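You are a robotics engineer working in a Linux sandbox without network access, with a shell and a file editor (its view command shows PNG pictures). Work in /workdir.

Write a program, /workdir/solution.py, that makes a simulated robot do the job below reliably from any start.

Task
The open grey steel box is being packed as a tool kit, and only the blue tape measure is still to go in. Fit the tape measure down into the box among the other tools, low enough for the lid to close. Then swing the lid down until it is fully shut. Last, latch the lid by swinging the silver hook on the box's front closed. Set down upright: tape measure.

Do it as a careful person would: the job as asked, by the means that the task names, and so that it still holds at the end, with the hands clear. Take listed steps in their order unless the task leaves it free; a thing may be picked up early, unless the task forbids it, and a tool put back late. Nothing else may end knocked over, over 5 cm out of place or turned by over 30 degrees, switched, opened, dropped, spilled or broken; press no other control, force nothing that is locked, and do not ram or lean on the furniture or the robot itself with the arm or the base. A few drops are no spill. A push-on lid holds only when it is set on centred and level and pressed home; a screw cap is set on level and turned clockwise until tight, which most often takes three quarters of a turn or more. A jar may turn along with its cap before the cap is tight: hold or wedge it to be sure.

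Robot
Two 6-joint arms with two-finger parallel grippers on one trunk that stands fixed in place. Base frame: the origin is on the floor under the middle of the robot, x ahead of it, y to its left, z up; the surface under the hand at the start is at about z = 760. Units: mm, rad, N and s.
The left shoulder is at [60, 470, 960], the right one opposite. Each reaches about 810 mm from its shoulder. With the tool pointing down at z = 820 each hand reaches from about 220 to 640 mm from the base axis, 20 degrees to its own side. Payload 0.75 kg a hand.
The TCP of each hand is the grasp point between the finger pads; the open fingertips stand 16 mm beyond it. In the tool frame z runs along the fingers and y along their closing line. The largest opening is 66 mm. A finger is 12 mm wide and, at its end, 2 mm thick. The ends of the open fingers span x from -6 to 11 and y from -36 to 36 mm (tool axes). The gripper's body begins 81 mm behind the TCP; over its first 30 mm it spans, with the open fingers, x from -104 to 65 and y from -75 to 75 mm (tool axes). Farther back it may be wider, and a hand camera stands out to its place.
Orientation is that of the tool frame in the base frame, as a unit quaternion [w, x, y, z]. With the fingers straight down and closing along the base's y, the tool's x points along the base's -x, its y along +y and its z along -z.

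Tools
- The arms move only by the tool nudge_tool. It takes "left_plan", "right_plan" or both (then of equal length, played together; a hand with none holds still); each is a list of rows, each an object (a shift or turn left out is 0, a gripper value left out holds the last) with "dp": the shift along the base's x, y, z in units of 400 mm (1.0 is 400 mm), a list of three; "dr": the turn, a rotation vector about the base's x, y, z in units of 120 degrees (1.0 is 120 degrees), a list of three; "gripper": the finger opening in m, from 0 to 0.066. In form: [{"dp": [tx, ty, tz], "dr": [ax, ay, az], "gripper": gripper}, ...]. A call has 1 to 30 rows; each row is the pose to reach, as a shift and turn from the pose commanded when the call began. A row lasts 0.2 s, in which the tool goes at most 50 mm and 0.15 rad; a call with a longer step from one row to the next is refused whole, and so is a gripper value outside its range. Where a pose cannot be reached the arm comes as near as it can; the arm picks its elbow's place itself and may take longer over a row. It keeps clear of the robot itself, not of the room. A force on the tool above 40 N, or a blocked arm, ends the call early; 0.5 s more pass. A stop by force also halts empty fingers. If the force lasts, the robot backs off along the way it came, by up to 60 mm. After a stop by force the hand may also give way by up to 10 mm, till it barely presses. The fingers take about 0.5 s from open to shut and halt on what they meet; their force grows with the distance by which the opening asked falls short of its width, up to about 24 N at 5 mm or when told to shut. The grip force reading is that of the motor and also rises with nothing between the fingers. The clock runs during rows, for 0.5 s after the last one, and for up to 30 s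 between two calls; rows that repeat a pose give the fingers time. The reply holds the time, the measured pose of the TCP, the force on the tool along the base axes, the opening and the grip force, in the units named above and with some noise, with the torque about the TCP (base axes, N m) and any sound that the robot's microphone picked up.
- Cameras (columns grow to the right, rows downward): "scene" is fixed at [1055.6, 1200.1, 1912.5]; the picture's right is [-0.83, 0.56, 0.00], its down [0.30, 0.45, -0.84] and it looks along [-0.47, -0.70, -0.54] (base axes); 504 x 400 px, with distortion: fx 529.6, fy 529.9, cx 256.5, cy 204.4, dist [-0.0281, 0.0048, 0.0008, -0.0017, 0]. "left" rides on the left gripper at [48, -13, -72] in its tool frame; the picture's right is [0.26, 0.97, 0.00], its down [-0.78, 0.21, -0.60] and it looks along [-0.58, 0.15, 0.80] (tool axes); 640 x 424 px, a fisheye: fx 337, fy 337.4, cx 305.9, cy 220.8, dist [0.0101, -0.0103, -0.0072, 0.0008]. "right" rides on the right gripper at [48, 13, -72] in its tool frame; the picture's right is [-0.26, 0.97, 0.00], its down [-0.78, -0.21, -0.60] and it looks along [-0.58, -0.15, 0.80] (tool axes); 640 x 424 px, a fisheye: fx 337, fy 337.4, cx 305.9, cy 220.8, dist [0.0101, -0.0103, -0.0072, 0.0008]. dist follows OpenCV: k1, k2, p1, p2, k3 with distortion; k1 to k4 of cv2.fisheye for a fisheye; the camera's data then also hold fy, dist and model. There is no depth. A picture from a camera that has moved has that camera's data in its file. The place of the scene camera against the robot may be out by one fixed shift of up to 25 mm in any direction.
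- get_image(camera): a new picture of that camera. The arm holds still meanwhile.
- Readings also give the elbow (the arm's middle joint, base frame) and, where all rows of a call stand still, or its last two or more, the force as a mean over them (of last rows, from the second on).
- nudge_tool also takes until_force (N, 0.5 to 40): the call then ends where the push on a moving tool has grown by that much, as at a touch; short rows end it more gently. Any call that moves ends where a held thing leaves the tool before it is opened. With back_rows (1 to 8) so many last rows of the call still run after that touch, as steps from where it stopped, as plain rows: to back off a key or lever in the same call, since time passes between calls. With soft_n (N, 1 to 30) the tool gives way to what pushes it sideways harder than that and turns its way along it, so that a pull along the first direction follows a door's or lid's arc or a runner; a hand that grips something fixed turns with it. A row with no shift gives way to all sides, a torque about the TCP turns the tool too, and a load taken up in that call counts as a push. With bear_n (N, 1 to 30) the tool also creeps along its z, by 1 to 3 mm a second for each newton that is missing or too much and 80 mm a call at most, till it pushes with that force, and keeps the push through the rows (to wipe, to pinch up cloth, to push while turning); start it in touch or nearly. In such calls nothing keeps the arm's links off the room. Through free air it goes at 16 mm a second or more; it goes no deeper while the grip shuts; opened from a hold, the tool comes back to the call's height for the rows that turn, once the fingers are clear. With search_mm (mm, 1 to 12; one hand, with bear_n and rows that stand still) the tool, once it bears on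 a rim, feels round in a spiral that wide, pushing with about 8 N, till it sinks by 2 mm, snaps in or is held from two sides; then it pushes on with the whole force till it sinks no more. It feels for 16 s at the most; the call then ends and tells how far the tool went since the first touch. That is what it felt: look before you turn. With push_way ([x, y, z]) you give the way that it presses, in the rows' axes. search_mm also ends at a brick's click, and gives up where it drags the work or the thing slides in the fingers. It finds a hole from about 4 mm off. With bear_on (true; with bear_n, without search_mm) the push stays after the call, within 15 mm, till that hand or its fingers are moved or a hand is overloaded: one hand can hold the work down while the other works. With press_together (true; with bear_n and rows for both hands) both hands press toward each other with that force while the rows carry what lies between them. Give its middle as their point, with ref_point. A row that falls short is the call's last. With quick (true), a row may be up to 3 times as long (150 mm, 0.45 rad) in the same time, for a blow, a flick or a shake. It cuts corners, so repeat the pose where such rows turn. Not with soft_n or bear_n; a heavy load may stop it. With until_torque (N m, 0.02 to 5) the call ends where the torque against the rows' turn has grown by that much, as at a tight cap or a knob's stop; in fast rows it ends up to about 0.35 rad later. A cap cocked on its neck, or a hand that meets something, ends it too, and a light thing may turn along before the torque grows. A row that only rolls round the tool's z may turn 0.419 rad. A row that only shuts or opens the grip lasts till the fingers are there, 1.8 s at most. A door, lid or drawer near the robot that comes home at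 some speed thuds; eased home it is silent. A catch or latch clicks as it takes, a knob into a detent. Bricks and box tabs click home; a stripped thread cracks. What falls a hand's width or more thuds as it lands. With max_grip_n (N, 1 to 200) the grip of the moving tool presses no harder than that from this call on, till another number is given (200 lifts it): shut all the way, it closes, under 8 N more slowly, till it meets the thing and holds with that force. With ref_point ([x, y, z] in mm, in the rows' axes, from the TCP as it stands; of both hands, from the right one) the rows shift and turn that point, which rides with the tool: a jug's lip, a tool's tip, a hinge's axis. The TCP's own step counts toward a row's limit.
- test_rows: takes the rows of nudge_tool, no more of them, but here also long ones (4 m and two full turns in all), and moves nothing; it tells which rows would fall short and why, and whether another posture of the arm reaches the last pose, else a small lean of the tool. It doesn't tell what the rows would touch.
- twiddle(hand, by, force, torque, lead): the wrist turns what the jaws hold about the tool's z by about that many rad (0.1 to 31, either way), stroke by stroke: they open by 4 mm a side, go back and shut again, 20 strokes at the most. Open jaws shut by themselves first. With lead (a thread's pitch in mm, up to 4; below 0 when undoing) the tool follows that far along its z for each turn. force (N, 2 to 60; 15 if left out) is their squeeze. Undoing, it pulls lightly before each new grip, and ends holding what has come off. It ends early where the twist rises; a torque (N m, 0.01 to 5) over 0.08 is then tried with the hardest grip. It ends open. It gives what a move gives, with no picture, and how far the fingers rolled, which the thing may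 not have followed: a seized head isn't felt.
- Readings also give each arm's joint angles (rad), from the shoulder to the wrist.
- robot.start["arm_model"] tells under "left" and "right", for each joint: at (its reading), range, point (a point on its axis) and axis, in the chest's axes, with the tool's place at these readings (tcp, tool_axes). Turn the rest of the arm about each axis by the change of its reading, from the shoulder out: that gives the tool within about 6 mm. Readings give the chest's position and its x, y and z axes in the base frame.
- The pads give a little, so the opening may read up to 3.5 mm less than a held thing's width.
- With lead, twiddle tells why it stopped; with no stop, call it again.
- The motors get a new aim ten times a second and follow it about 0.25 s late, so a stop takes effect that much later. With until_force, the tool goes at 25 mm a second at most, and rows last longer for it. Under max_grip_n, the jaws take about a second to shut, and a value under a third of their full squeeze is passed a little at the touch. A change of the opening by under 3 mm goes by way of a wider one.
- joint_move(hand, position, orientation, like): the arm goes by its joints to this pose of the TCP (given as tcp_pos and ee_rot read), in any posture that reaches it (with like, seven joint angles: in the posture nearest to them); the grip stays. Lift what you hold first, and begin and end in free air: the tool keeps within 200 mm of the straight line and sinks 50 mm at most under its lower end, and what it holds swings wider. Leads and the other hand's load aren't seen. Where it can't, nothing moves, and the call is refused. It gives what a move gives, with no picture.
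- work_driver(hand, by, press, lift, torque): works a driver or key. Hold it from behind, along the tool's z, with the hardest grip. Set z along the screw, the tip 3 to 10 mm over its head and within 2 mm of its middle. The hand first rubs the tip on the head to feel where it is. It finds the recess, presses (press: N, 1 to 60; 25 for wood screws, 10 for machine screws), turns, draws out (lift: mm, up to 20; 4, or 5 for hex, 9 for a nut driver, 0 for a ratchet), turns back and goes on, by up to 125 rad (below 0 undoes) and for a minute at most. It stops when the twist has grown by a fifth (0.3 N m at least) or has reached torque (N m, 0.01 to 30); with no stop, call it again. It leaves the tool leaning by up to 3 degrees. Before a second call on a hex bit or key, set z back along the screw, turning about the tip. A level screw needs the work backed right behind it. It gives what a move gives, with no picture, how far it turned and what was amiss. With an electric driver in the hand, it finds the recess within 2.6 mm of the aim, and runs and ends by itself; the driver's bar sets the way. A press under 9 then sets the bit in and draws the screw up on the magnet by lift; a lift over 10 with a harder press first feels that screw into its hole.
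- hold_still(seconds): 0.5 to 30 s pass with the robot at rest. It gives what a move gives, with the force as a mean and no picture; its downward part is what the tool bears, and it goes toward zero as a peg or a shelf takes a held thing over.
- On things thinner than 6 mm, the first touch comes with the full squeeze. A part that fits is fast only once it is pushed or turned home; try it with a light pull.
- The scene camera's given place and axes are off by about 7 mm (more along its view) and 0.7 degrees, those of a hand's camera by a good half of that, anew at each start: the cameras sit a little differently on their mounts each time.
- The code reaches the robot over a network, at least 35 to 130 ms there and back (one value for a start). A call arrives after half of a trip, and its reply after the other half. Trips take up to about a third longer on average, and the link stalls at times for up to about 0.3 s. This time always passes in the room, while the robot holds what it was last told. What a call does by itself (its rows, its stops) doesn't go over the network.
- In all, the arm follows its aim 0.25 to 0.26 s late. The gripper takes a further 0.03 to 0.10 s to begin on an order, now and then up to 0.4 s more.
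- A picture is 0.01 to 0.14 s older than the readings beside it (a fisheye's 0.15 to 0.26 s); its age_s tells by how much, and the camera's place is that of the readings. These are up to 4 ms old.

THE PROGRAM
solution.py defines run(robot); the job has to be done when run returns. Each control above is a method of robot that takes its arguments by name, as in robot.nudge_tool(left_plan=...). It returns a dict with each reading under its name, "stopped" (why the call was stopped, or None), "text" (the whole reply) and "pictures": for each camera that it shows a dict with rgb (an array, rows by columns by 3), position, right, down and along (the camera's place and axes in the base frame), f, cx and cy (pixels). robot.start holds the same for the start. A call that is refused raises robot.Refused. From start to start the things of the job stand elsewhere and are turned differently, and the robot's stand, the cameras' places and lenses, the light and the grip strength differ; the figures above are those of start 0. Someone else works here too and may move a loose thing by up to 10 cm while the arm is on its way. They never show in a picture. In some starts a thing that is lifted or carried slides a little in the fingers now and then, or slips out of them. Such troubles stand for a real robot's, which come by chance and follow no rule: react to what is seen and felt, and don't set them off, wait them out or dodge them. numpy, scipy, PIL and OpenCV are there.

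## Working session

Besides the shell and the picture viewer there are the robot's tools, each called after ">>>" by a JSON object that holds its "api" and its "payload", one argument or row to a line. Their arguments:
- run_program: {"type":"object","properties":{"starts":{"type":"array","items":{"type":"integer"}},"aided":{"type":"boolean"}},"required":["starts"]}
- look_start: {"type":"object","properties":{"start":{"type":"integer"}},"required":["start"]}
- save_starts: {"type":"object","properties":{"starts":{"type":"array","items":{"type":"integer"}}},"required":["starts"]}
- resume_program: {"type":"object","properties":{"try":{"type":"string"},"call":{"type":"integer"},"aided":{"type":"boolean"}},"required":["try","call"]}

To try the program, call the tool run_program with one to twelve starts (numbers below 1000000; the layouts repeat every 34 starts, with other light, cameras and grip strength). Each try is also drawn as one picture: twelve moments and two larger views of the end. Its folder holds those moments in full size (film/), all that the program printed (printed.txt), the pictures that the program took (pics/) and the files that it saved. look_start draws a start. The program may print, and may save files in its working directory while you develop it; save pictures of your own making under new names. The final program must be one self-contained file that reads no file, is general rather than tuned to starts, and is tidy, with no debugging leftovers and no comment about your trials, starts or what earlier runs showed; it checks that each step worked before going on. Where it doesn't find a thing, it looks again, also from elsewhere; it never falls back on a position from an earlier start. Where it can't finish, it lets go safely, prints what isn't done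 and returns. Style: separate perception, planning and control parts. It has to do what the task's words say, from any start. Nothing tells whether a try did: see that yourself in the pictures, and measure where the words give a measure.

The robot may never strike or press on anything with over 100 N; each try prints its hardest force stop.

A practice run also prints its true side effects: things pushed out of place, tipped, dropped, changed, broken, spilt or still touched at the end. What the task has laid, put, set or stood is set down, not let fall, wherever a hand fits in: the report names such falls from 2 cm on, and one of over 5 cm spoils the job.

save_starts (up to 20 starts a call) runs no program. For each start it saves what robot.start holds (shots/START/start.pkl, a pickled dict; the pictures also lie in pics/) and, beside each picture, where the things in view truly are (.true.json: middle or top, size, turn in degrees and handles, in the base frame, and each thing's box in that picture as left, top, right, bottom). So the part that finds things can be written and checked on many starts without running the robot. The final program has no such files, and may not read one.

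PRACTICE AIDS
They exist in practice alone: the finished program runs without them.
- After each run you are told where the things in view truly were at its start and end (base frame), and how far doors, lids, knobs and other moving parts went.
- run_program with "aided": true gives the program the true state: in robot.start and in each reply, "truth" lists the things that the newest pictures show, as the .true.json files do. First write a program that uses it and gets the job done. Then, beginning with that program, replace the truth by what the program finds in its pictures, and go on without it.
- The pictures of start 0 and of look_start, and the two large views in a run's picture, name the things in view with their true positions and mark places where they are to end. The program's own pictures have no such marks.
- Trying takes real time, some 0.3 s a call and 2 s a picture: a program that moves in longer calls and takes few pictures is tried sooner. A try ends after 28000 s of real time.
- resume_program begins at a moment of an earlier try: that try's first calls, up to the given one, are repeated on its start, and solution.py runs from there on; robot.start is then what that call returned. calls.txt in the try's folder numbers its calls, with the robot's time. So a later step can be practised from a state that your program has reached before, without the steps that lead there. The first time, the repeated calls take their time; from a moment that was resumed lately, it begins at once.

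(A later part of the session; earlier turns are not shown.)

```bash
cd /workdir; cat src/10_geometry.py src/20_vision.py src/25_models.py
```

```text
from copy import copy
from itertools import groupby, product
from typing import NamedTuple

import cv2
import numpy as np
from scipy.spatial.transform import Rotation


class Trouble(Exception):
    """A step could not be done."""


class Lost(Trouble):
    """The tape measure is no longer in the fingers."""


# ----------------------------------------------------------------------------
# Geometry: poses are 4 x 4 matrices, lengths are in mm
# ----------------------------------------------------------------------------

X, Y, Z = np.eye(3)


def unit(v):
    v = np.asarray(v, float)
    return v / np.linalg.norm(v)


def turn(axis, degrees):
    return Rotation.from_rotvec(unit(axis) * np.radians(degrees)).as_matrix()


def between(a, b):
    """The angle between two directions, in degrees."""
    return float(np.degrees(np.arccos(np.clip(unit(a) @ unit(b), -1, 1))))


def toward(a, b, limit=180):
    """The least turn that takes one direction to another, or as much of it as the limit allows."""
    return turn(np.cross(a, b) + 1e-9, min(between(a, b), limit))


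def pose(rotation=np.eye(3), position=(0, 0, 0)):
    T = np.eye(4)
    T[:3, :3] = rotation
    T[:3, 3] = position
    return T


def hinged(axis, pivot, degrees):
    """The motion that turns about an axis through a pivot."""
    R = turn(axis, degrees)
    return pose(R, pivot - R @ pivot)


def axes(z, x_hint):
    """The rotation with this z axis whose x axis lies nearest to the hint."""
    z = unit(z)
    x = unit(x_hint - z * np.dot(x_hint, z))
    return np.column_stack([x, np.cross(z, x), z])


def inverse(T):
    return pose(T[:3, :3].T, -T[:3, :3].T @ T[:3, 3])


def place(T, points):
    return np.asarray(points, float) @ T[:3, :3].T + T[:3, 3]


def offset(T, delta):
    """T shifted by delta[:3] and turned about its origin by delta[3:], in its parent's axes."""
    return pose(Rotation.from_rotvec(delta[3:]).as_matrix() @ T[:3, :3], T[:3, 3] + delta[:3])


def difference(A, B):
    """The delta for which offset(B, delta) is A."""
    return np.r_[A[:3, 3] - B[:3, 3], Rotation.from_matrix(A[:3, :3] @ B[:3, :3].T).as_rotvec()]


def apart(A, B, lever=80):
    """How far two poses lie apart, with turns counted at this distance."""
    return float(np.linalg.norm(difference(A, B) * (1, 1, 1, lever, lever, lever)))


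def shifted(T, shift):
    return pose(T[:3, :3], T[:3, 3] + shift)


def heading(T):
    """The direction of a pose's x axis in the level plane, in degrees."""
    return float(np.degrees(np.arctan2(T[1, 0], T[0, 0])))


def levelled(T):
    return pose(turn(Z, heading(T)), T[:3, 3])


def spread(mm, degrees):
    return np.r_[np.broadcast_to(mm, 3), np.radians(np.broadcast_to(degrees, 3))].astype(float)


class Kinematics:
    """One arm's chain of six joints, from the robot's own arm model."""

    def __init__(self, model, chest):
        self.used = [k for k, (low, high) in enumerate(model["range"]) if high > low]
        self.zero = np.array(model["at"])[self.used]
        self.limits = np.array(model["range"])[self.used]
        self.points = place(chest, np.array(model["point"])[self.used])
        self.axes = np.array([chest[:3, :3] @ unit(model["axis"][k]) for k in self.used])
        self.tool = chest @ pose(axes(model["tool_axes"][2], model["tool_axes"][0]), model["tcp"])

    def forward(self, q):
        """The tool's pose, and the place and direction of each joint's axis."""
        T, points, directions = np.eye(4), [], []
        turns = Rotation.from_rotvec(self.axes * (q - self.zero)[:, None]).as_matrix()
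        for point, axis, R in zip(self.points, self.axes, turns):
            points.append(place(T, point))
            directions.append(T[:3, :3] @ axis)
            T = T @ pose(R, point - R @ point)
        return T @ self.tool, np.array(points), np.array(directions)

    def solve(self, target, q, margin=0.0):
        """Joint angles near q for a tool pose, and by about how many mm they miss it."""
        weight = np.r_[1, 1, 1, 200, 200, 200]
        for _ in range(40):
            T, points, directions = self.forward(q)
            error = difference(target, T) * weight
            if np.linalg.norm(error) < 0.02:
                break
            J = np.c_[np.cross(directions, T[:3, 3] - points), directions].T * weight[:, None]
            step = np.linalg.solve(J.T @ J + 20 * np.eye(6), J.T @ error)
            step *= min(1, 0.4 / np.abs(step).max())
            q = np.clip(q + step, self.limits[:, 0] + margin, self.limits[:, 1] - margin)
        return q, float(np.linalg.norm(error))


# ----------------------------------------------------------------------------
# Perception, tools: pictures, and wire models fitted to their edges
# ----------------------------------------------------------------------------

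class View:
    """A picture, the pose of its camera, and its edges."""

    DIRECTIONS = 12

    def __init__(self, picture, camera=None):
        self.rgb = picture["rgb"]
        self.height, self.width = self.rgb.shape[:2]
        self.camera = self.given_camera(picture) if camera is None else camera
        self.fisheye = picture["model"] == "fisheye"
        self.focal = np.array([picture["f"], picture["fy"]])
        self.centre = np.array([picture["cx"], picture["cy"]])
        self.distortion = np.array(picture["dist"], float)
        self.usable = np.ones((self.height, self.width), bool)
        self.log = cv2.GaussianBlur(np.log(self.rgb.astype(np.float32) + 25), (0, 0), 0.8)
        self.gx = cv2.Sobel(self.log, cv2.CV_32F, 1, 0, scale=1 / 8)
        self.gy = cv2.Sobel(self.log, cv2.CV_32F, 0, 1, scale=1 / 8)
        self._maps = {}

    @staticmethod
    def given_camera(picture):
        return pose(axes(picture["along"], picture["right"]), picture["position"])

    def project(self, points):
        """Pixels of base-frame points."""
        p = place(inverse(self.camera), points)
        d = self.distortion
        if self.fisheye:
            r = np.hypot(p[..., 0], p[..., 1]) + 1e-9
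            t = np.arctan2(r, p[..., 2])
            xy = p[..., :2] * (t * np.polyval([*d[::-1], 1], t * t) / r)[..., None]
        else:
            x, y = p[..., 0] / p[..., 2], p[..., 1] / p[..., 2]
            r2 = np.minimum(x * x + y * y, 2)
            k = np.polyval([d[4], d[1], d[0], 1], r2) + 2 * (d[2] * y + d[3] * x)
            xy = np.stack([x * k + d[3] * r2, y * k + d[2] * r2], -1)
        return xy * self.focal + self.centre

    def sample(self, image, pixels):
        """Values of an image at pixels; zero outside it."""
        column, row = np.moveaxis(np.floor(pixels + 0.5).astype(int), -1, 0)
        inside = (column >= 0) & (column < self.width) & (row >= 0) & (row < self.height)
        return image[row * inside, column * inside] * inside

    def outline(self, points):
        """The mask of a convex body with these corners."""
        between = np.linspace(points[:, None], points[None], 9).reshape(-1, 3)
        pixels = self.project(between[place(inverse(self.camera), between)[:, 2] > 0])
        if len(pixels) < 3:
            return np.zeros(self.usable.shape, bool)
        hull = cv2.convexHull(np.int32(np.clip(pixels, -5000, 5000)))
        return cv2.fillConvexPoly(np.zeros(self.usable.shape, np.uint8), hull, 1) > 0

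    def ignore(self, points):
        """Leave out what a convex body hides."""
        self.usable = self.usable & (cv2.dilate(np.uint8(self.outline(points)), np.ones((7, 7))) == 0)
        self._maps = {}

    @staticmethod
    def _across(gx, gy, nx, ny):
        """How much more the picture changes along a normal than square to it."""
        along = np.sqrt(((gx * nx + gy * ny) ** 2).mean(-1))
        square = np.sqrt(((gy * nx - gx * ny) ** 2).mean(-1))
        return np.maximum(along - square, 0)

    def edge_maps(self, blur):
        """For each direction of the normal: how much edge there is within `blur` pixels."""
        if blur not in self._maps:
            disc = cv2.getStructuringElement(cv2.MORPH_ELLIPSE, (2 * blur + 1,) * 2)
            maps = []
            for angle in np.arange(self.DIRECTIONS) * np.pi / self.DIRECTIONS:
                c, s = np.float32(np.cos(angle)), np.float32(np.sin(angle))
                dx, dy = round(3 * float(s)), round(3 * float(c))
                line = cv2.line(np.zeros((7, 7), np.float32), (3 + dx, 3 - dy), (3 - dx, 3 + dy), 1)
                edge = self._across(self.gx, self.gy, c, s) ** 2
                edge = cv2.filter2D(edge / (edge + 0.02 ** 2), -1, line / line.sum())
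                edge = cv2.GaussianBlur(cv2.dilate(edge, disc), (0, 0), 0.6 * blur)
                maps.append(np.pad((edge - 0.7 * cv2.blur(edge, (41, 41))) * self.usable, 1))
            self._maps[blur] = np.array(maps, np.float32)
        return self._maps[blur]

    def nearest_edges(self, pixels, normals, polarity, reach):
        """How far along each normal the best edge within reach lies, and how clear it is."""
        steps = np.arange(-reach - 1, reach + 1.01, 0.5)
        gx = gy = 0
        for aside in (-1.5, 0, 1.5):
            start = pixels + aside * normals[:, ::-1] * (-1, 1)
            line = np.float32(start[:, None] + steps[:, None] * normals[:, None])
            gx = gx + cv2.remap(self.gx, line, None, cv2.INTER_LINEAR) / 3
            gy = gy + cv2.remap(self.gy, line, None, cv2.INTER_LINEAR) / 3
        nx, ny = normals[:, 0, None, None], normals[:, 1, None, None]
        edge = self._across(gx, gy, nx, ny) * ((gx * nx + gy * ny).sum(-1) * polarity[:, None] >= 0)
        inner = edge[:, 1:-1]
        clear = (inner >= edge[:, :-2]) * (inner > edge[:, 2:]) * inner ** 2 / (inner ** 2 + 0.012 ** 2)
        best = (clear * np.exp(-0.5 * (steps[1:-1] / (0.6 * reach)) ** 2)).argmax(1)
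        rows = np.arange(len(pixels))
        a, b, c = (edge[rows, best + k] for k in range(3))
        fine = 0.25 * np.clip((a - c) / np.minimum(a - 2 * b + c, -1e-9), -1, 1)
        return steps[best + 1] + fine, clear[rows, best]


class Block(NamedTuple):
    """A cuboid: its frame and its least and greatest corner in that frame."""
    frame: np.ndarray
    low: tuple
    high: tuple

    def distance(self, points):
        p = place(inverse(self.frame), points)
        outside = np.maximum(self.low - p, p - self.high)
        return np.linalg.norm(np.maximum(outside, 0), axis=-1) + np.minimum(outside.max(-1), 0)

    def hides(self, points, eye):
        start = place(inverse(self.frame), points)
        way = place(inverse(self.frame), eye) - start
        way[np.abs(way) < 1e-9] = 1e-9
        a, b = (np.add(self.low, 0.15) - start) / way, (np.add(self.high, -0.15) - start) / way
        enter, leave = np.minimum(a, b).max(1), np.maximum(a, b).min(1)
        return (leave > enter) & (leave > 1e-3) & (enter < 1)


class Edge(NamedTuple):
    """A straight edge; if given, its brighter side and the sides from which it does and doesn't show."""
    a: tuple
    b: tuple
    bright: tuple = (0, 0, 0)
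    facing: tuple = (0, 0, 0)
    averted: tuple = (0, 0, 0)

    def moved(self, T):
        return Edge(*place(T, self[:2]), *(np.array(self[2:]) @ T[:3, :3].T))


class Fit(NamedTuple):
    pose: np.ndarray
    matched: float
    share: float


class Wireframe:
    """Points along a thing's edges, and the blocks that may hide them."""

    def __init__(self, edges, blocks=(), spacing=8, details=()):
        samples = []
        for k, (a, b, *sides) in enumerate(np.array([*edges, *details], float)):
            count = max(1, int(np.linalg.norm(b - a) / (spacing if k < len(edges) else 2)))
            samples += [(a + (b - a) * (k + 0.5) / count, unit(b - a), *sides) for k in range(count)]
        self.points, self.tangents, self.bright, self.facing, self.averted = np.array(samples).transpose(1, 0, 2)
        self.blocks = blocks

    def _facing_camera(self, view, T):
        camera = inverse(T) @ view.camera
        sight = self.points - camera[:3, 3]
        sight /= np.linalg.norm(sight, axis=1)[:, None]
        seen = ((sight * self.facing).sum(1) <= 0) & ((sight * self.averted).sum(1) >= 0)
        seen &= (sight @ camera[:3, 2] > 0.3) & (np.abs((sight * self.tangents).sum(1)) < 0.96)
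        for block in self.blocks:
            seen &= ~block.hides(self.points, camera[:3, 3])
        return np.flatnonzero(seen)

    def seen(self, view, T):
        """The points that show at this pose: places, pixels, edge normals and polarities."""
        index = self._facing_camera(view, T)
        index = index[view.sample(view.usable, view.project(place(T, self.points[index])))]
        points = place(T, self.points[index])
        pixels = view.project(points)
        along, bright = (view.project(points + way[index] @ T[:3, :3].T) - pixels
                         for way in (self.tangents, self.bright))
        normals = along[:, ::-1] * (-1, 1) / np.linalg.norm(along, axis=1)[:, None]
        return points, pixels, normals, np.sign((bright * normals).sum(1))

    def rate(self, view, guess, pivot, deltas, blur, most=160):
        """How well the edges match for each shift and turn (about the pivot) of a guess."""
        index = self._facing_camera(view, guess)
        pixels = view.project(place(guess, self.points[index]))
        size = np.array([view.width, view.height])
        index = index[(np.abs(pixels - size / 2) < size / 2 + 30).all(1)]
        thin = len(index) // most + 1
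        index = index[::thin]
        ends = place(guess, [self.points[index], self.points[index] + self.tangents[index]]) - pivot
        rates = []
        for part in np.array_split(deltas, len(deltas) // 1000 + 1):
            turns = Rotation.from_rotvec(part[:, 3:]).as_matrix().transpose(0, 2, 1)
            a, b = (view.project(end @ turns + (pivot + part[:, None, :3])) for end in ends)
            angle = np.arctan2(b[..., 0] - a[..., 0], a[..., 1] - b[..., 1])
            direction = np.round(angle / np.pi * view.DIRECTIONS).astype(int) % view.DIRECTIONS
            cell = np.clip(a + 1.5, 0, size + 1).astype(int)
            rates.append(view.edge_maps(blur)[direction, cell[..., 1], cell[..., 0]].sum(1))
        return thin * np.concatenate(rates)

    def refine(self, view, guess, pivot, delta, doubt):
        """Pull a pose onto the nearest edges by robust least squares."""
        anchor = pose(position=pivot)
        for reach in (6, 4, 3, 2, 2, 1.5):
            T = offset(anchor, delta) @ inverse(anchor) @ guess
            points, pixels, normals, polarity = self.seen(view, T)
            if len(points) < 10:
                return -np.inf, Fit(guess, 0, 0)
            gaps, clear = view.nearest_edges(pixels, normals, polarity, reach)
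            slope = np.stack([((view.project(points + axis) - pixels) * normals).sum(1) for axis in (X, Y, Z)], 1)
            J = np.c_[slope, np.cross(points - pivot - delta[:3], slope)]
            step = np.zeros(6)
            for _ in range(4):
                weight = 0.1 * clear / (1 + ((gaps - J @ step) / (0.35 * reach)) ** 2)
                step = np.linalg.solve(J.T @ (J * weight[:, None]) + np.diag(doubt ** -2),
                                       J.T @ (weight * gaps) - delta / doubt ** 2)
            delta = difference(offset(offset(anchor, delta), step), anchor)
        matched = float((clear * np.exp(-0.5 * ((gaps - J @ step) / 0.9) ** 2)).sum())
        T = offset(anchor, delta) @ inverse(anchor) @ guess
        return matched - 0.5 * ((delta / doubt) ** 2).sum(), Fit(T, matched, matched / len(points))

    def fit(self, view, guess, doubt, pivot=None, trials=5000):
        """The pose that matches the picture best, about `doubt` from the guess at the pivot."""
        pivot = guess[:3, 3] if pivot is None else pivot
        random = np.random.default_rng(0)

        def merit(deltas, blur):
            return self.rate(view, guess, pivot, deltas, blur) - 0.5 * ((deltas / doubt) ** 2).sum(1)

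        deltas = 1.1 * doubt * random.normal(size=(trials, 6))
        deltas = deltas[np.argsort(-merit(deltas, 4))[:30]]
        scale = (5000 / trials) ** 0.5
        for blur, width in ((4, 0.35), (4, 0.2), (2, 0.12), (2, 0.06)):
            near = deltas[:, None] + scale * width * doubt * random.normal(size=(len(deltas), 60, 6))
            near[:, 0] = deltas
            merits = merit(near.reshape(-1, 6), blur).reshape(len(deltas), -1)
            deltas = near[np.arange(len(deltas)), merits.argmax(1)]
        results = [self.refine(view, guess, pivot, delta, doubt) for delta in deltas[np.argsort(-merits.max(1))[:6]]]
        return max(results, key=lambda result: result[0])[1]


# ----------------------------------------------------------------------------
# Shapes of the things
#
# The box's frame stands in the middle of its footprint, x toward the hinge and z up.
# ----------------------------------------------------------------------------

TABLE = 760
BOX_X, BOX_Y, RIM, WALL, FLOOR = 100, 195, 122, 3, 4
LID_LOW, LID_TOP, LID_OPEN = 124, 147, 105
LID_HINGE = np.array([102.0, 0, 124])
HOOK_PIVOT = np.array([-105.0, 0, 95])
HOOK_OPEN = 70
TAPE_LENGTH, TAPE_WIDTH, TAPE_HEIGHT = 72, 32, 67
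TOOL_HEIGHT = 18
FULL_OPENING = 66


def lid_frame(angle):
    return hinged(Y, LID_HINGE, angle)


def hook_frame(angle):
    return hinged(X, HOOK_PIVOT, angle)


def loop(corners):
    return [Edge(corners[k - 1], corners[k]) for k in range(len(corners))]


def rectangle(x, y, z):
    return loop([(-x, -y, z), (-x, y, z), (x, y, z), (x, -y, z)])


def uprights(x, y, low, high):
    return [Edge((a, b, low), (a, b, high)) for a in (-x, x) for b in (-y, y)]


def rim_edges(z):
    """A sheet's cut edge shows as a bright band from outside and as one edge from inside."""
    edges = []
    for outer, inner, out in zip(rectangle(BOX_X, BOX_Y, z), rectangle(BOX_X - WALL, BOX_Y - WALL, z), (-Y, -X, Y, X)):
        edges += [outer._replace(bright=-out, facing=out), inner._replace(bright=out, facing=out),
                  outer._replace(facing=-out)]
    return edges


def tray(frame, low, high, plate):
    """Four walls between two heights, and a plate between two others."""
    x, y = BOX_X, BOX_Y
    return [Block(frame, (-x, -y, low), (WALL - x, y, high)), Block(frame, (x - WALL, -y, low), (x, y, high)),
            Block(frame, (-x, -y, low), (x, WALL - y, high)), Block(frame, (-x, y - WALL, low), (x, y, high)),
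            Block(frame, (-x, -y, plate[0]), (x, y, plate[1]))]


def box_blocks(lid_angle):
    lid = lid_frame(lid_angle)
    return (tray(np.eye(4), 0, RIM, (-5, FLOOR)) + tray(lid, LID_LOW, LID_TOP, (LID_TOP - WALL, LID_TOP))
            + [Block(lid, (-117, 61, 138.7), (-BOX_X, 131, 142.5))])


def body_edges():
    label = loop([(-BOX_X, y, z) for y, z in ((55.3, 47), (166.2, 47), (166.2, 81.2), (55.3, 81.2))])
    return (rectangle(BOX_X, BOX_Y, 0) + uprights(BOX_X, BOX_Y, 0, RIM) + rim_edges(RIM) + label
            + rectangle(BOX_X - WALL, BOX_Y - WALL, FLOOR) + uprights(BOX_X - WALL, BOX_Y - WALL, FLOOR, RIM))


def lid_edges(angle):
    edges = rim_edges(LID_LOW) + rectangle(BOX_X, BOX_Y, LID_TOP) + uprights(BOX_X, BOX_Y, LID_LOW, LID_TOP)
    for z in (138.7, 142.5):
        edges += loop([(-BOX_X, 61, z), (-117, 61, z), (-117, 131, z), (-BOX_X, 131, z)])[1:]
    return [edge.moved(lid_frame(angle)) for edge in edges]


def hook_tab(angle):
    return Block(hook_frame(angle), (-124, -13, 116), (-107.5, -8.5, 137))


def hook_edges(angle):
    plate = loop([(-107.5, y, z) for y, z in ((6, 88), (-14.5, 88), (-14, 144), (6.5, 144), (6.5, 138),
                                              (-8, 138), (-8, 101), (6, 101))])
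    tab = loop([(-124, y, z) for y, z in ((-13, 116), (-13, 137), (-8.5, 137), (-8.5, 116))])
    tab += [Edge(edge.a, np.add(edge.a, 16 * X)) for edge in tab]
    return [edge.moved(hook_frame(angle)) for edge in plate + tab]


def box_model(lid_angle, hook_angle=None):
    edges, blocks = body_edges() + lid_edges(lid_angle), box_blocks(lid_angle)
    if hook_angle is None:
        return Wireframe(edges, blocks)
    return Wireframe(edges, blocks + [hook_tab(hook_angle)], details=hook_edges(hook_angle))


def finger_model(opening):
    """The fingers' edges that a hand's camera sees, in the tool frame."""
    ends = np.array([[(7.7, 0.2, 16), (-2, 0.2, 16.3)], [(7.6, 3, 16), (18.7, 25.7, -38)],
                     [(-2, 0.2, 16.3), (-10.9, 2.6, -9.1)], [(-10.9, 2.6, -9.1), (-18.3, 4.6, -30.2)],
                     [(1.6, 2.1, -1.4), (10.3, 6.3, -45.2)], [(1.6, 2.1, -1.4), (-10.4, 5.2, -35.1)]])
    ends = ends + Y * opening / 2
    return Wireframe([Edge(*pair) for side in (1, -1) for pair in ends * (1, side, 1)], spacing=1.5)


def finger_hulls(opening):
    """The corners of each finger, in the tool frame."""
    slices = ((16, -3, 8, 0, 3), (-38, -20, 19, 4, 26), (-48, -20, 30, 4, 29), (-81, -20, 26, 0, 29))
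    corners = np.array([(x, y + opening / 2, z) for z, x0, x1, y0, y1 in slices for x in (x0, x1) for y in (y0, y1)])
    return [corners, corners * (1, -1, 1)]


# The tape measure's frame stands in the middle of its foot, x toward the button's end.
TAPE_HUB = np.array([-1.4, 0, 33.5])
BUTTON_WAY = turn(Y, -49.5) @ X


def tape_profile():
    """The corners of the case's outline, and the outward normal of the side that ends at each."""
    angles = np.arange(0, 201, 10)
    radii = np.interp(angles, range(0, 201, 40), (35.5, 35.4, 32, 31.1, 31.8, 36.4))
    corners = np.array([(-35.6, 0, 3), (-32.6, 0, 0), (33.6, 0, 0), (35.6, 0, 3), (35.6, 0, 20)]
                       + [TAPE_HUB + turn(Y, -angle) @ X * radius for angle, radius in zip(angles, radii)])
    return corners, np.array([unit(np.cross(Y, b - a)) for a, b in zip(np.roll(corners, 1, 0), corners)])


TAPE_CORNERS, TAPE_NORMALS = tape_profile()
TAPE_HULL = np.vstack([TAPE_CORNERS - TAPE_WIDTH / 2 * Y, TAPE_CORNERS + TAPE_WIDTH / 2 * Y])


class Case(NamedTuple):
    """The tape measure as an obstacle."""
    frame: np.ndarray

    def distance(self, points):
        p = place(inverse(self.frame), points)
        beyond = p @ TAPE_NORMALS.T - (TAPE_CORNERS * TAPE_NORMALS).sum(1)
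        return np.maximum(beyond.max(-1), np.abs(p[..., 1]) - TAPE_WIDTH / 2 - 1)


def hub_height(rotation):
    """How high the hub is when the tape measure, turned so, rests on a level surface."""
    return ((TAPE_HUB - TAPE_HULL) @ rotation[2]).max()


def is_upright(tape):
    return between(tape[:3, 2], Z) < 12


def settled(tape):
    """A pose that is nearly upright, flat or on edge, made exactly so."""
    R, hub = tape[:3, :3], place(tape, TAPE_HUB)
    for up in (Z, Y, -Y, R[2] * (1, 0, 1)):
        if between(R @ up, Z) < 12:
            R = toward(R @ up, Z) @ R
            break
    return pose(R, hub - R @ TAPE_HUB)


def tape_model():
    """The outline of the case as seen from any side, the blue discs on its sides and the blue button."""
    edges = []
    for k, (corner, normal) in enumerate(zip(TAPE_CORNERS, TAPE_NORMALS)):
        after = TAPE_NORMALS[(k + 1) % len(TAPE_NORMALS)]
        edges += [Edge(corner - 14 * Y, corner + 14 * Y, normal + after, *sides)
                  for sides in ((normal, after), (after, normal))]
        for side in (Y, -Y):
            ends = TAPE_CORNERS[k - 1] + 15 * side, corner + 15 * side
            edges += [Edge(*ends, normal, side, normal), Edge(*ends, (0, 0, 0), normal, side)]
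    spokes = np.array([turn(Y, angle) @ X for angle in range(0, 360, 10)])
    for before, out in zip(np.roll(spokes, 1, 0), spokes):
        for side in (Y, -Y):
            root, face = (TAPE_HUB + 26.4 * np.array([before, out]) + depth * side for depth in (15, 18.4))
            edges += [Edge(*root, -out, side + 0.15 * out, -out), Edge(*face, facing=side, averted=out),
                      Edge(*face, facing=out + 1.5 * side, averted=side)]
    button = loop([TAPE_HUB + 37 * BUTTON_WAY + turn(BUTTON_WAY, angle) @ Y * 9 for angle in range(0, 360, 24)])
    return Wireframe(edges + [edge._replace(facing=BUTTON_WAY) for edge in button], spacing=3)


def tape_paint():
    """Points with their normals on the tape measure's dark parts and on its blue parts."""
    dark = [(corner + y * Y, normal) for corner, normal in zip(TAPE_CORNERS, TAPE_NORMALS) for y in (-11, 0, 11)
            if unit(corner - TAPE_HUB) @ BUTTON_WAY < 0.88]
    dark += [((x, y, 0), -Z) for x in range(-28, 29, 8) for y in (-11, 0, 11)]
    dark += [(np.array([x, 0, 6]) + 15 * side, side) for x in range(-30, 31, 6) for side in (Y, -Y) if abs(x) > 10]
    blue = [(TAPE_HUB + 37 * BUTTON_WAY + turn(BUTTON_WAY, angle) @ Y * 4, BUTTON_WAY)
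            for angle in range(0, 360, 40)]
    for out, side in product([turn(Y, angle) @ X for angle in range(0, 360, 30)], (Y, -Y)):
        blue += [(TAPE_HUB + 25 * out + 17 * side, unit(side + 0.7 * out))]
    return np.array(dark), np.array(blue)


def lattice(low, high, spacing):
    sides = [np.linspace(a, b, int((b - a) / spacing) + 2) for a, b in zip(low, high)]
    return np.stack(np.meshgrid(*sides), -1).reshape(-1, 3)


# The rail, the camera, the housing opposite it and the wrist, in the tool frame.
PALM = np.vstack([lattice(low, high, 14) for low, high in (
    ((-22, -75, -115), (22, 75, -81)), ((22, -28, -102), (66, 28, -68)),
    ((-104, -28, -148), (-22, 28, -98)), ((-32, -32, -230), (32, 32, -115)))])


def finger_points(opening):
    """Points along the fingers' long edges, in the tool frame."""
    slices = np.reshape(finger_hulls(opening), (2, -1, 4, 3))
    return np.linspace(slices[:, :-1], slices[:, 1:], 7).reshape(-1, 3)


TAPE_BULK = lattice((-TAPE_LENGTH / 2, -18, 0), (TAPE_LENGTH / 2, 18, TAPE_HEIGHT), 20)
```

```bash
cd /workdir; cat src/30_perception.py src/40_planning.py
```

```text
# ----------------------------------------------------------------------------
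# Perception, things
# ----------------------------------------------------------------------------

TAPE = tape_model()
TAPE_PAINT = tape_paint()
STANDING = [turn(Z, yaw) for yaw in range(0, 360, 15)]
ANY_ATTITUDE = [yaw @ attitude for yaw in STANDING
                for attitude in [turn(X, 90), turn(X, -90)] + [turn(Y, k * 360 / 14) for k in range(14)]]


def calibrate_mount(picture, tool, opening):
    """Where a hand's camera truly sits on the tool, from how it sees the fingers."""
    view = View(picture)
    fit = finger_model(opening).fit(view, tool, spread(3.3, 0.25), view.camera[:3, 3], trials=2000)
    return inverse(fit.pose if fit.share > 0.5 else tool) @ view.camera


def find_box(view, lid_angle):
    """The box anywhere in front of the robot, or None."""
    model = box_model(lid_angle)
    rough = model.fit(view, pose(position=(420, 0, TABLE)), spread((90, 130, 1), (0.1, 0.1, 9)), trials=20000)
    fit = model.fit(view, rough.pose, spread((12, 12, 8), (0.5, 0.5, 2)), trials=2000)
    return levelled(fit.pose) if fit.share > 0.36 else None


def track_box(view, box, lid_angle):
    """The box's new pose if it has been moved from this one, else None."""
    model = box_model(lid_angle)
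    here = model.fit(view, box, spread((3, 3, 1), (0.1, 0.1, 1)), trials=500)
    there = model.fit(view, box, spread((50, 50, 1), (0.1, 0.1, 12)), trials=10000)
    note('track_box', here.share, there.share, difference(there.pose, box))
    return levelled(there.pose) if there.share > max(0.3, 1.3 * here.share) else None


def lid_is_shut(view, box):
    """Whether the picture matches a shut lid better than one that stands ajar or open."""
    shut, *others = (box_model(angle).fit(view, box, spread(5, 1.5), view.camera[:3, 3], trials=2000).share
                     for angle in (0, 3, 8, LID_OPEN))
    note('lid', shut, *others)
    return shut > max(0.4, *others)


def hook_angle(view, box):
    """The angle at which the hook's edges match the picture best, or None."""
    shares = {}
    for angle in range(0, HOOK_OPEN + 1, 2):
        _, pixels, normals, polarity = Wireframe(hook_edges(angle), [hook_tab(angle)], spacing=2).seen(view, box)
        if len(pixels):
            gaps, clear = view.nearest_edges(pixels, normals, polarity, 3)
            shares[angle] = np.sum(clear * np.exp(-0.5 * (gaps / 1.5) ** 2)) / (len(pixels) + 5)
    angle = max(shares, key=shares.get, default=None)
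    note('hook', angle, shares.get(angle), shares.get(0))
    return angle if shares.get(angle, 0) > 0.33 else None


def without_box(view, box, lid_angle, above=0):
    """The view less what the box's walls above this height and its lid cover."""
    rest = copy(view)
    for block in box_blocks(lid_angle):
        corners = place(block.frame, list(product(*zip(block.low, block.high))))
        if corners[:, 2].max() > above:
            rest.ignore(place(box, np.maximum(corners, (-np.inf, -np.inf, above))))
    return rest


def ground_clutter(view, box):
    """For points in and beside the open box, in its frame: how thickly sharp edges or unseen places lie around."""
    xs, ys = np.arange(-200, 200), np.arange(-200, 750)
    grid = np.stack(np.broadcast_arrays(xs[:, None], ys[None], TOOL_HEIGHT), -1)
    pixels = view.project(place(box, grid))
    plan = cv2.GaussianBlur(cv2.remap(view.log, np.float32(pixels), None, cv2.INTER_LINEAR), (0, 0), 1.2)
    contrast = np.square(np.gradient(plan, axis=(0, 1))).sum(0).mean(-1)
    shown = view.sample(without_box(view, box, LID_OPEN, TOOL_HEIGHT).usable, pixels)
    clutter = cv2.GaussianBlur(np.where(shown, contrast ** 2 / (contrast ** 2 + 0.08 ** 4), 1), (0, 0), 10)

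    def lookup(points):
        index = np.clip(np.round(points[..., :2] - grid[0, 0, :2]), 0, np.array(clutter.shape) - 1).astype(int)
        return clutter[index[..., 0], index[..., 1]]
    return lookup


def soft_step(value, width):
    return 1 / (1 + np.exp(-np.clip(value / width, -20, 20)))


def tape_colours(view):
    """How dark and how blue each pixel is for this picture's light, from 0 to 1."""
    red, green, blue = view.log.transpose(2, 0, 1)
    brightness, tint = view.log.mean(2), blue - (red + green) / 2
    cast = np.median(tint[brightness < np.percentile(brightness, 30)])
    blueness = soft_step(tint - cast - 0.2, 0.04) * soft_step(0.3 - (green - red), 0.04)
    darkness = soft_step(max(np.percentile(brightness, 90) - 0.35, np.log(135)) - brightness, 0.07) * (1 - blueness)
    return darkness, blueness


def colour_match(view, colours, T, shifts=np.zeros((1, 3))):
    """For each shift of a tape measure's pose: how well its dark and its blue parts match, from 0 to 1."""
    shares = []
    for image, paint in zip(colours, TAPE_PAINT):
        weight = paint[:, 1] @ T[:3, :3].T @ unit(view.camera[:3, 3] - T[:3, 3]) - 0.1
        pixels = view.project(place(T, paint[weight > 0, 0]) + shifts[:, None])
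        weight = weight[weight > 0] * view.sample(view.usable, pixels)
        shares.append((view.sample(image, pixels) * weight).sum(1) / (weight.sum(1) + 0.5))
    return shares[0] * shares[1] ** 0.5


def likely_spots(view, colours, level):
    """Places just above this level with something blue in something dark, the likeliest first."""
    cell = 3
    xs, ys = np.arange(150, 700, cell), np.arange(-350, 850, cell)
    grid = np.stack(np.broadcast_arrays(xs[:, None], ys[None], level + TAPE_HUB[2]), -1)
    pixels = view.project(grid)
    near = np.linalg.norm(grid - view.camera[:3, 3], axis=-1) < 650
    darkness, blueness = (np.float32(near * view.sample(image * view.usable, pixels)) for image in colours)

    def around(image, radius):
        return cv2.GaussianBlur(image, (0, 0), radius / cell)

    blue, body = around(np.maximum(blueness - 0.2, 0), 15), darkness + blueness
    merit = around(body, 15) * blue / (blue + 0.01) * (1.3 - around(body, 45))
    peaks = (merit == cv2.dilate(merit, np.ones((15, 15)))) & (merit > 0.02)
    return grid[peaks][np.argsort(-merit[peaks])[:4]]


def fit_tape(view, colours, guess, doubt):
    """A tape measure near a guess, and how sure it is, from 0 to 1."""
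    fit = TAPE.fit(view, guess, doubt, place(guess, TAPE_HUB), trials=1000)
    return fit.pose, fit.share * min(1, fit.matched / 25) * colour_match(view, colours, fit.pose)[0]


def find_tape(view, level, attitudes):
    """The pose of the tape measure at rest on this level in one of these attitudes, or None."""
    colours, eye = tape_colours(view), view.camera[:3, 3]
    shifts = lattice((-32, -32, 0), (32, 32, 0), 4)[::2]
    guesses = []
    for spot, rotation in product(likely_spots(view, colours, level), attitudes):
        hub = eye + (spot - eye) * (level + hub_height(rotation) - eye[2]) / (spot[2] - eye[2])
        guess = pose(rotation, hub - rotation @ TAPE_HUB)
        match = colour_match(view, colours, guess, shifts)
        best = np.argsort(-match)[:30]
        deltas = np.c_[shifts[best], np.zeros((30, 3))]
        merit = match[best] * (10 + np.maximum(TAPE.rate(view, guess, hub, deltas, 2, most=80), 0))
        guesses.append((merit.max(), offset(guess, deltas[merit.argmax()])))
    guesses.sort(key=lambda entry: -entry[0])
    fits = []
    for _, guess in guesses[:4 + len(attitudes) // 50]:
        if not is_upright(guess):
            guess = settled(fit_tape(view, colours, guess, spread((4, 4, 2), 8))[0])
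        fits.append(fit_tape(view, colours, guess, spread((4, 4, 2), (1, 1, 7))))
    found, sureness = max(fits, key=lambda fit: fit[1], default=(np.eye(4), 0))
    note('find_tape', found, between(found[:3, 2], Z), sureness)
    return settled(found) if sureness > 0.3 else None


def track_tape(view, guess, doubt):
    """The tape measure where it is expected, or None."""
    found, sureness = fit_tape(view, tape_colours(view), guess, doubt)
    note('track', found, sureness)
    return found if sureness > 0.3 else None


# ----------------------------------------------------------------------------
# Planning
# ----------------------------------------------------------------------------

DOWN = np.diag([-1.0, 1, -1])
GRIP_HEIGHT = 52
RELEASE_OPENING = 40
WEDGE_HEIGHT, WEDGE_WAY = 41, 11
MOST_LEAN = 50
FORK_RADIUS, FORK_OPENING, FORK_SLOPE = 165, 36, 25
FORK_POSTURE = np.array([0.2, 0.7, 1.2, 1.6, 1.4, 1.4])
PUSH_POSTURE = np.array([1.2, 0.2, 2.0, -1.0, 0.8, 2.0])
OWN_BODY = [Block(np.eye(4), (-300, -600, 0), (178, 600, 840)), Block(np.eye(4), (-70, -70, 0), (70, 70, 1700)),
            Block(np.eye(4), (-20, 390, 0), (140, 550, 1000)), Block(np.eye(4), (-20, -550, 0), (140, -390, 1000))]


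def obstacles(box, lid_angle):
    return [block._replace(frame=box @ block.frame) for block in box_blocks(lid_angle)] + OWN_BODY


def clearance(poses, body, blocks):
    points = np.vstack([place(T, body) for T in poses])
    return min(block.distance(points).min() for block in blocks)


def backed(T, distance):
    """A tool pose drawn back along its fingers."""
    return shifted(T, -distance * T[:3, 2])


def leaned(arm, T, pivot=None, axis=None):
    """The pose itself, or else its least lean about a pivot, that the arm reaches."""
    pivot = T[:3, 3] if pivot is None else pivot
    axis = np.cross(T[:3, 3] - arm.shoulder, Z) if axis is None else axis
    for lean in sorted(range(-36, 37, 3), key=abs):
        candidate = hinged(axis, pivot, lean) @ T
        if arm.joints_for(candidate, arm.posture_for(candidate)) is not None:
            return candidate
    raise Trouble(f"a pose is out of the {arm.side} arm's reach")


def along_box(arm, box):
    """Fingers down and closing across the box, the camera looking along it from the arm's side."""
    return box[:3, :3] @ turn(Z, -90 * arm.sign) @ DOWN


def vantage(arm, point, rotation, distance):
    """A pose from which the camera sees a point at this distance, just ahead of the fingertips."""
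    sight = arm.mount[:3, 3] + distance * unit((-0.3, 0.08 * arm.sign, 1))
    return leaned(arm, pose(rotation, point - rotation @ sight), point)


def plan_route(arm, goal, blocks):
    """Joint angles to pass on the way to a goal: none if that is clear, else raised ones."""
    body = arm.body()
    ends = clearance([arm.pose, arm.pose_at(goal)], body, blocks)
    best = (-np.inf, None)
    for first, second in ((0, 0), (0.2, 0), (0, 0.2), (0.2, 0.2), (0.45, 0), (0, 0.45), (0.45, 0.45)):
        stops = [q - lift * np.eye(6)[1] for q, lift in ((arm.q, first), (goal, second)) if lift] + [goal]
        path = np.vstack([np.linspace(a, b, 16) for a, b in zip([arm.q] + stops, stops)])
        room = clearance([arm.pose_at(q) for q in path], body, blocks)
        if room > min(30, ends - 3):
            return stops
        best = max(best, (room, stops), key=lambda entry: entry[0])
    if best[0] < 5:
        raise Trouble(f"there is no clear way for the {arm.side} arm")
    return best[1]


def plan_spot(arm, box, clutter):
    """The clearest place on the box's floor that leaves room for the hand, and its clutter."""
    front = BOX_X - WALL - finger_points(RELEASE_OPENING)[:, 1].max() - 6
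    side, back = (BOX_Y - WALL, BOX_X) - PALM[:, :2].max(0) - 8
    spots = lattice((-front, -side, FLOOR), (back, side, FLOOR), 2)
    foot = lattice((-TAPE_WIDTH / 2, -TAPE_LENGTH / 2, 0), (TAPE_WIDTH / 2, TAPE_LENGTH / 2, 0), 8)
    under = clutter(spots[:, None] + foot)
    reach = np.linalg.norm(place(box, spots) - arm.shoulder, axis=1)
    best = np.argmin(under.max(1) + under.mean(1) + 0.002 * reach + 0.005 * np.maximum(reach - 590, 0))
    return spots[best], under[best].mean()


def plan_clearing(arm, box, clutter):
    """A free place on the table, well away from the box, where the tape measure can be turned over."""
    spots = lattice((-60, 290, 0), (60, 620, 0), 10)
    ring = np.array([turn(Z, angle) @ X for angle in range(0, 360, 20)])
    under, beside = (clutter(spots[:, None] + np.vstack([radius * ring for radius in radii]))
                     for radii in ((0, 25, 50), (80, 110)))
    reach = np.linalg.norm(place(box, spots) - arm.shoulder, axis=1)
    cost = 3 * under.max(1) + beside.mean(1) + 0.002 * np.abs(reach - 400) + 0.002 * np.maximum(400 - spots[:, 1], 0)
    return place(box, spots[cost.argmin()])


class Grasp(NamedTuple):
    """The hand's pose in the tape measure's frame, its opening before, and how far it first slides down the case."""
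    grip: np.ndarray
    opening: float
    slide: float = 0

    def entry(self, tape):
        return tape @ shifted(self.grip, self.slide * Z)

    def held(self):
        """The tape measure's pose in the tool frame once the fingers have squared it between them."""
        held = inverse(self.grip)
        across = held[:3, 0 if self.slide else 1]
        rotation = toward(across, np.sign(across[1]) * Y) @ held[:3, :3]
        return pose(rotation, place(held, TAPE_HUB) * (1, 0, 1) - rotation @ TAPE_HUB)

    def stands_it_up(self):
        """Whether a lean of the hand brings the tape measure so near to upright that it settles on its foot."""
        return between(self.grip[:3, 2], -Z) - MOST_LEAN < (13 if self.slide else 30)


def side_grasps(tape):
    """Grasps across the flat sides, each with its cost."""
    spins = [spin for spin in range(-180, 180, 15) if between(turn(Y, spin) @ Z, tape[2, :3]) < MOST_LEAN]
    for spin, flip, lean in product([0] if is_upright(tape) else spins, (0, 180), (0, -8, 8, -16, 16, -24, 24)):
        centred = pose(turn(X, lean) @ turn(Z, flip) @ DOWN, GRIP_HEIGHT * Z)
        for aside, along, opening in product((0, -3, 3, -6, 6), (0, -8, 8), (FULL_OPENING, 58, 51, 45)):
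            grip = hinged(Y, TAPE_HUB, spin) @ shifted(centred, (along, aside, 0))
            yield 0.17 * abs(lean) + 0.1 * abs(aside) + 0.1 * abs(along), Grasp(grip, opening)


def wedge_grasps(tape):
    """Grasps of a lying tape measure: it is longer than the opening, so its round top is wedged between the tips."""
    upper = np.sign(tape[2, 1])
    for slope, flip in product(range(50, 101, 4), (90, 270)):
        rotation = turn(X, -upper * slope) @ turn(Z, flip) @ DOWN
        tip = min((rotation @ (x, 0, 16) for x in (-3, 8)), key=lambda corner: corner[2])
        if between(rotation @ Z, -tape[2, :3]) < MOST_LEAN:
            yield -5, Grasp(pose(rotation, (0, -4 * upper, WEDGE_HEIGHT) - tip), FULL_OPENING, WEDGE_WAY)


def plan_grasp(arm, tape, blocks):
    """The grasp with most room; for a fallen tape measure, one that can stand it up if there is any."""
    options = []
    for cost, grasp in wedge_grasps(tape) if abs(tape[2, 1]) > 0.75 else side_grasps(tape):
        T = grasp.entry(tape)
        cost += 0.5 * abs(arm.posture_for(T)[5])
        if not is_upright(tape):
            cost += 0.03 * between(T[:3, 2], -Z) + 3 * (not grasp.stands_it_up())
        options.append((cost, grasp))
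    best = (-8, None)
    for cost, grasp in sorted(options, key=lambda option: option[0]):
        merit = (5 if grasp.slide else 12) - cost
        fingers, approach = finger_points(grasp.opening), [backed(grasp.entry(tape), way) for way in (0, 15, 40, 90)]
        whole = approach + [tape @ grasp.grip]
        for poses, body, things, room in ((approach, fingers, [Case(tape)], 1), (whole, fingers, blocks, 0),
                                          (whole, PALM, blocks, 0)):
            if merit > best[0]:
                gap = clearance(poses, body, things) + room
                merit = min(merit, gap - cost) if gap > -2 else -np.inf
        if merit > best[0] and all(arm.joints_for(T, arm.posture_for(T)) is not None for T in whole[::2]):
            best = (merit, grasp)
    note('grasp merit', best[0], best[1] and (best[1].opening, best[1].slide, best[1].stands_it_up(), round(between(best[1].entry(tape)[:3, 2], -Z))))
    if best[1] is None:
        raise Trouble("there is no room for the fingers around the tape measure")
    return best[1]


def plan_set_down(arm, point, standing, blocks):
    """The hand's pose that sets the held tape measure down at a point: on its foot, or else toward its side."""
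    held = arm.held[:3, :3]
    up = held[:, 2] if standing else min(held[:, 1], -held[:, 1], key=lambda side: side[2])
    leaning = toward(DOWN @ up, Z, MOST_LEAN if standing else 42) @ DOWN
    best = (-np.inf, None)
    for yaw in range(0, 360, 10):
        rotation = turn(Z, yaw) @ leaning
        T = pose(rotation, point + hub_height(rotation @ held) * Z - rotation @ place(arm.held, TAPE_HUB))
        poses = [T, shifted(T, 80 * Z), backed(T, 70)]
        postures = [arm.joints_for(U, arm.posture_for(U)) for U in poses]
        if all(q is not None for q in postures):
            merit = min(clearance(poses, PALM, blocks), 40) - 4 * np.abs(postures[0] - arm.q).max()
            if not standing:
                merit -= 25 * abs(rotation @ held[:, 2] @ unit((point - arm.shoulder) * (1, 1, 0)))
            best = max(best, (merit, T), key=lambda option: option[0])
    note('set down merit', best[0], standing)
    if best[0] < -10:
        raise Trouble("there is no room to set the tape measure down")
    return best[1]


def hold_over(arm, box, foot):
    """The hand's pose that holds the tape measure along the box, its foot at a point of the box's frame."""
    tape = box @ pose(turn(Z, 90), foot)
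    if tape[:3, 0] @ along_box(arm, box) @ arm.held[:3, 0] < 0:
        tape = tape @ pose(turn(Z, 180))
    return leaned(arm, tape @ inverse(arm.held), axis=box[:3, 0])


def fork_pose(box, angle, depth, opening, pitch=0):
    """The left hand astride the lid's left side: its lower finger `depth` under it, sloping down by `pitch`."""
    rotation = turn(X, pitch) @ axes(-Y, -X)
    edge = np.array([LID_HINGE[0] - FORK_RADIUS, BOX_Y, LID_LOW])
    return box @ lid_frame(angle) @ pose(rotation, edge - rotation @ (0, opening / 2, 16 - depth))


def hook_push(box, rotation, entry, overshoot):
    """Poses that set the lower fingertip under the hook's tab, lift it and carry it over to the pin."""
    track = [(-36, entry), (-35.5, 90), (-34, 100), (-31, 110), (-25, 119), (-18, 124), (-13 + overshoot, 127)]
    return [box @ pose(rotation, (-116, y, z) - rotation @ (2.5, -FULL_OPENING / 2, 16)) for y, z in track]


def plan_push(arm, box):
    """The right hand's turn (in the box's frame) whose pad faces upward most, and how low it enters."""
    fingers, blocks, options = finger_points(FULL_OPENING), box_blocks(0), []
    for bearing, pitch, roll in product(range(25, 66, 5), range(35, 66, 5), (0, -5, -10, -15)):
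        rotation = axes(turn(Z, bearing) @ turn(Y, pitch) @ X, -X) @ turn(Z, roll)
        poses = hook_push(np.eye(4), rotation, 74, 5)[::3]
        room = min(clearance(poses, fingers, blocks), clearance(poses, PALM, blocks) - 8, 10)
        slope = np.degrees(np.arctan2(rotation[2, 1], rotation[1, 1]))
        for entry in (74, 78, 82):
            above = min(clearance(hook_push(box, rotation, entry, 5)[:1], np.vstack([fingers, PALM]), OWN_BODY), 13)
            if room > 4 and above > -3:
                options.append((slope + 2 * (room + above) - entry, rotation, entry))
    best = (-np.inf, None, None)
    for merit, rotation, entry in sorted(options, key=lambda option: -option[0]):
        if merit > best[0]:
            poses = hook_push(box, rotation, entry, 5)[::3]
            postures = [arm.joints_for(T, PUSH_POSTURE) for T in [backed(poses[0], 130), *poses]]
            if all(q is not None for q in postures):
                merit -= 80 * max(max(0.45 - q[4], 0) + max(q[5] - 2.6, 0) for q in postures)
                best = max(best, (merit, rotation, entry), key=lambda option: option[0])
    if best[1] is None:
        raise Trouble("there is no room for the hand at the hook")
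    return best[1:]
```

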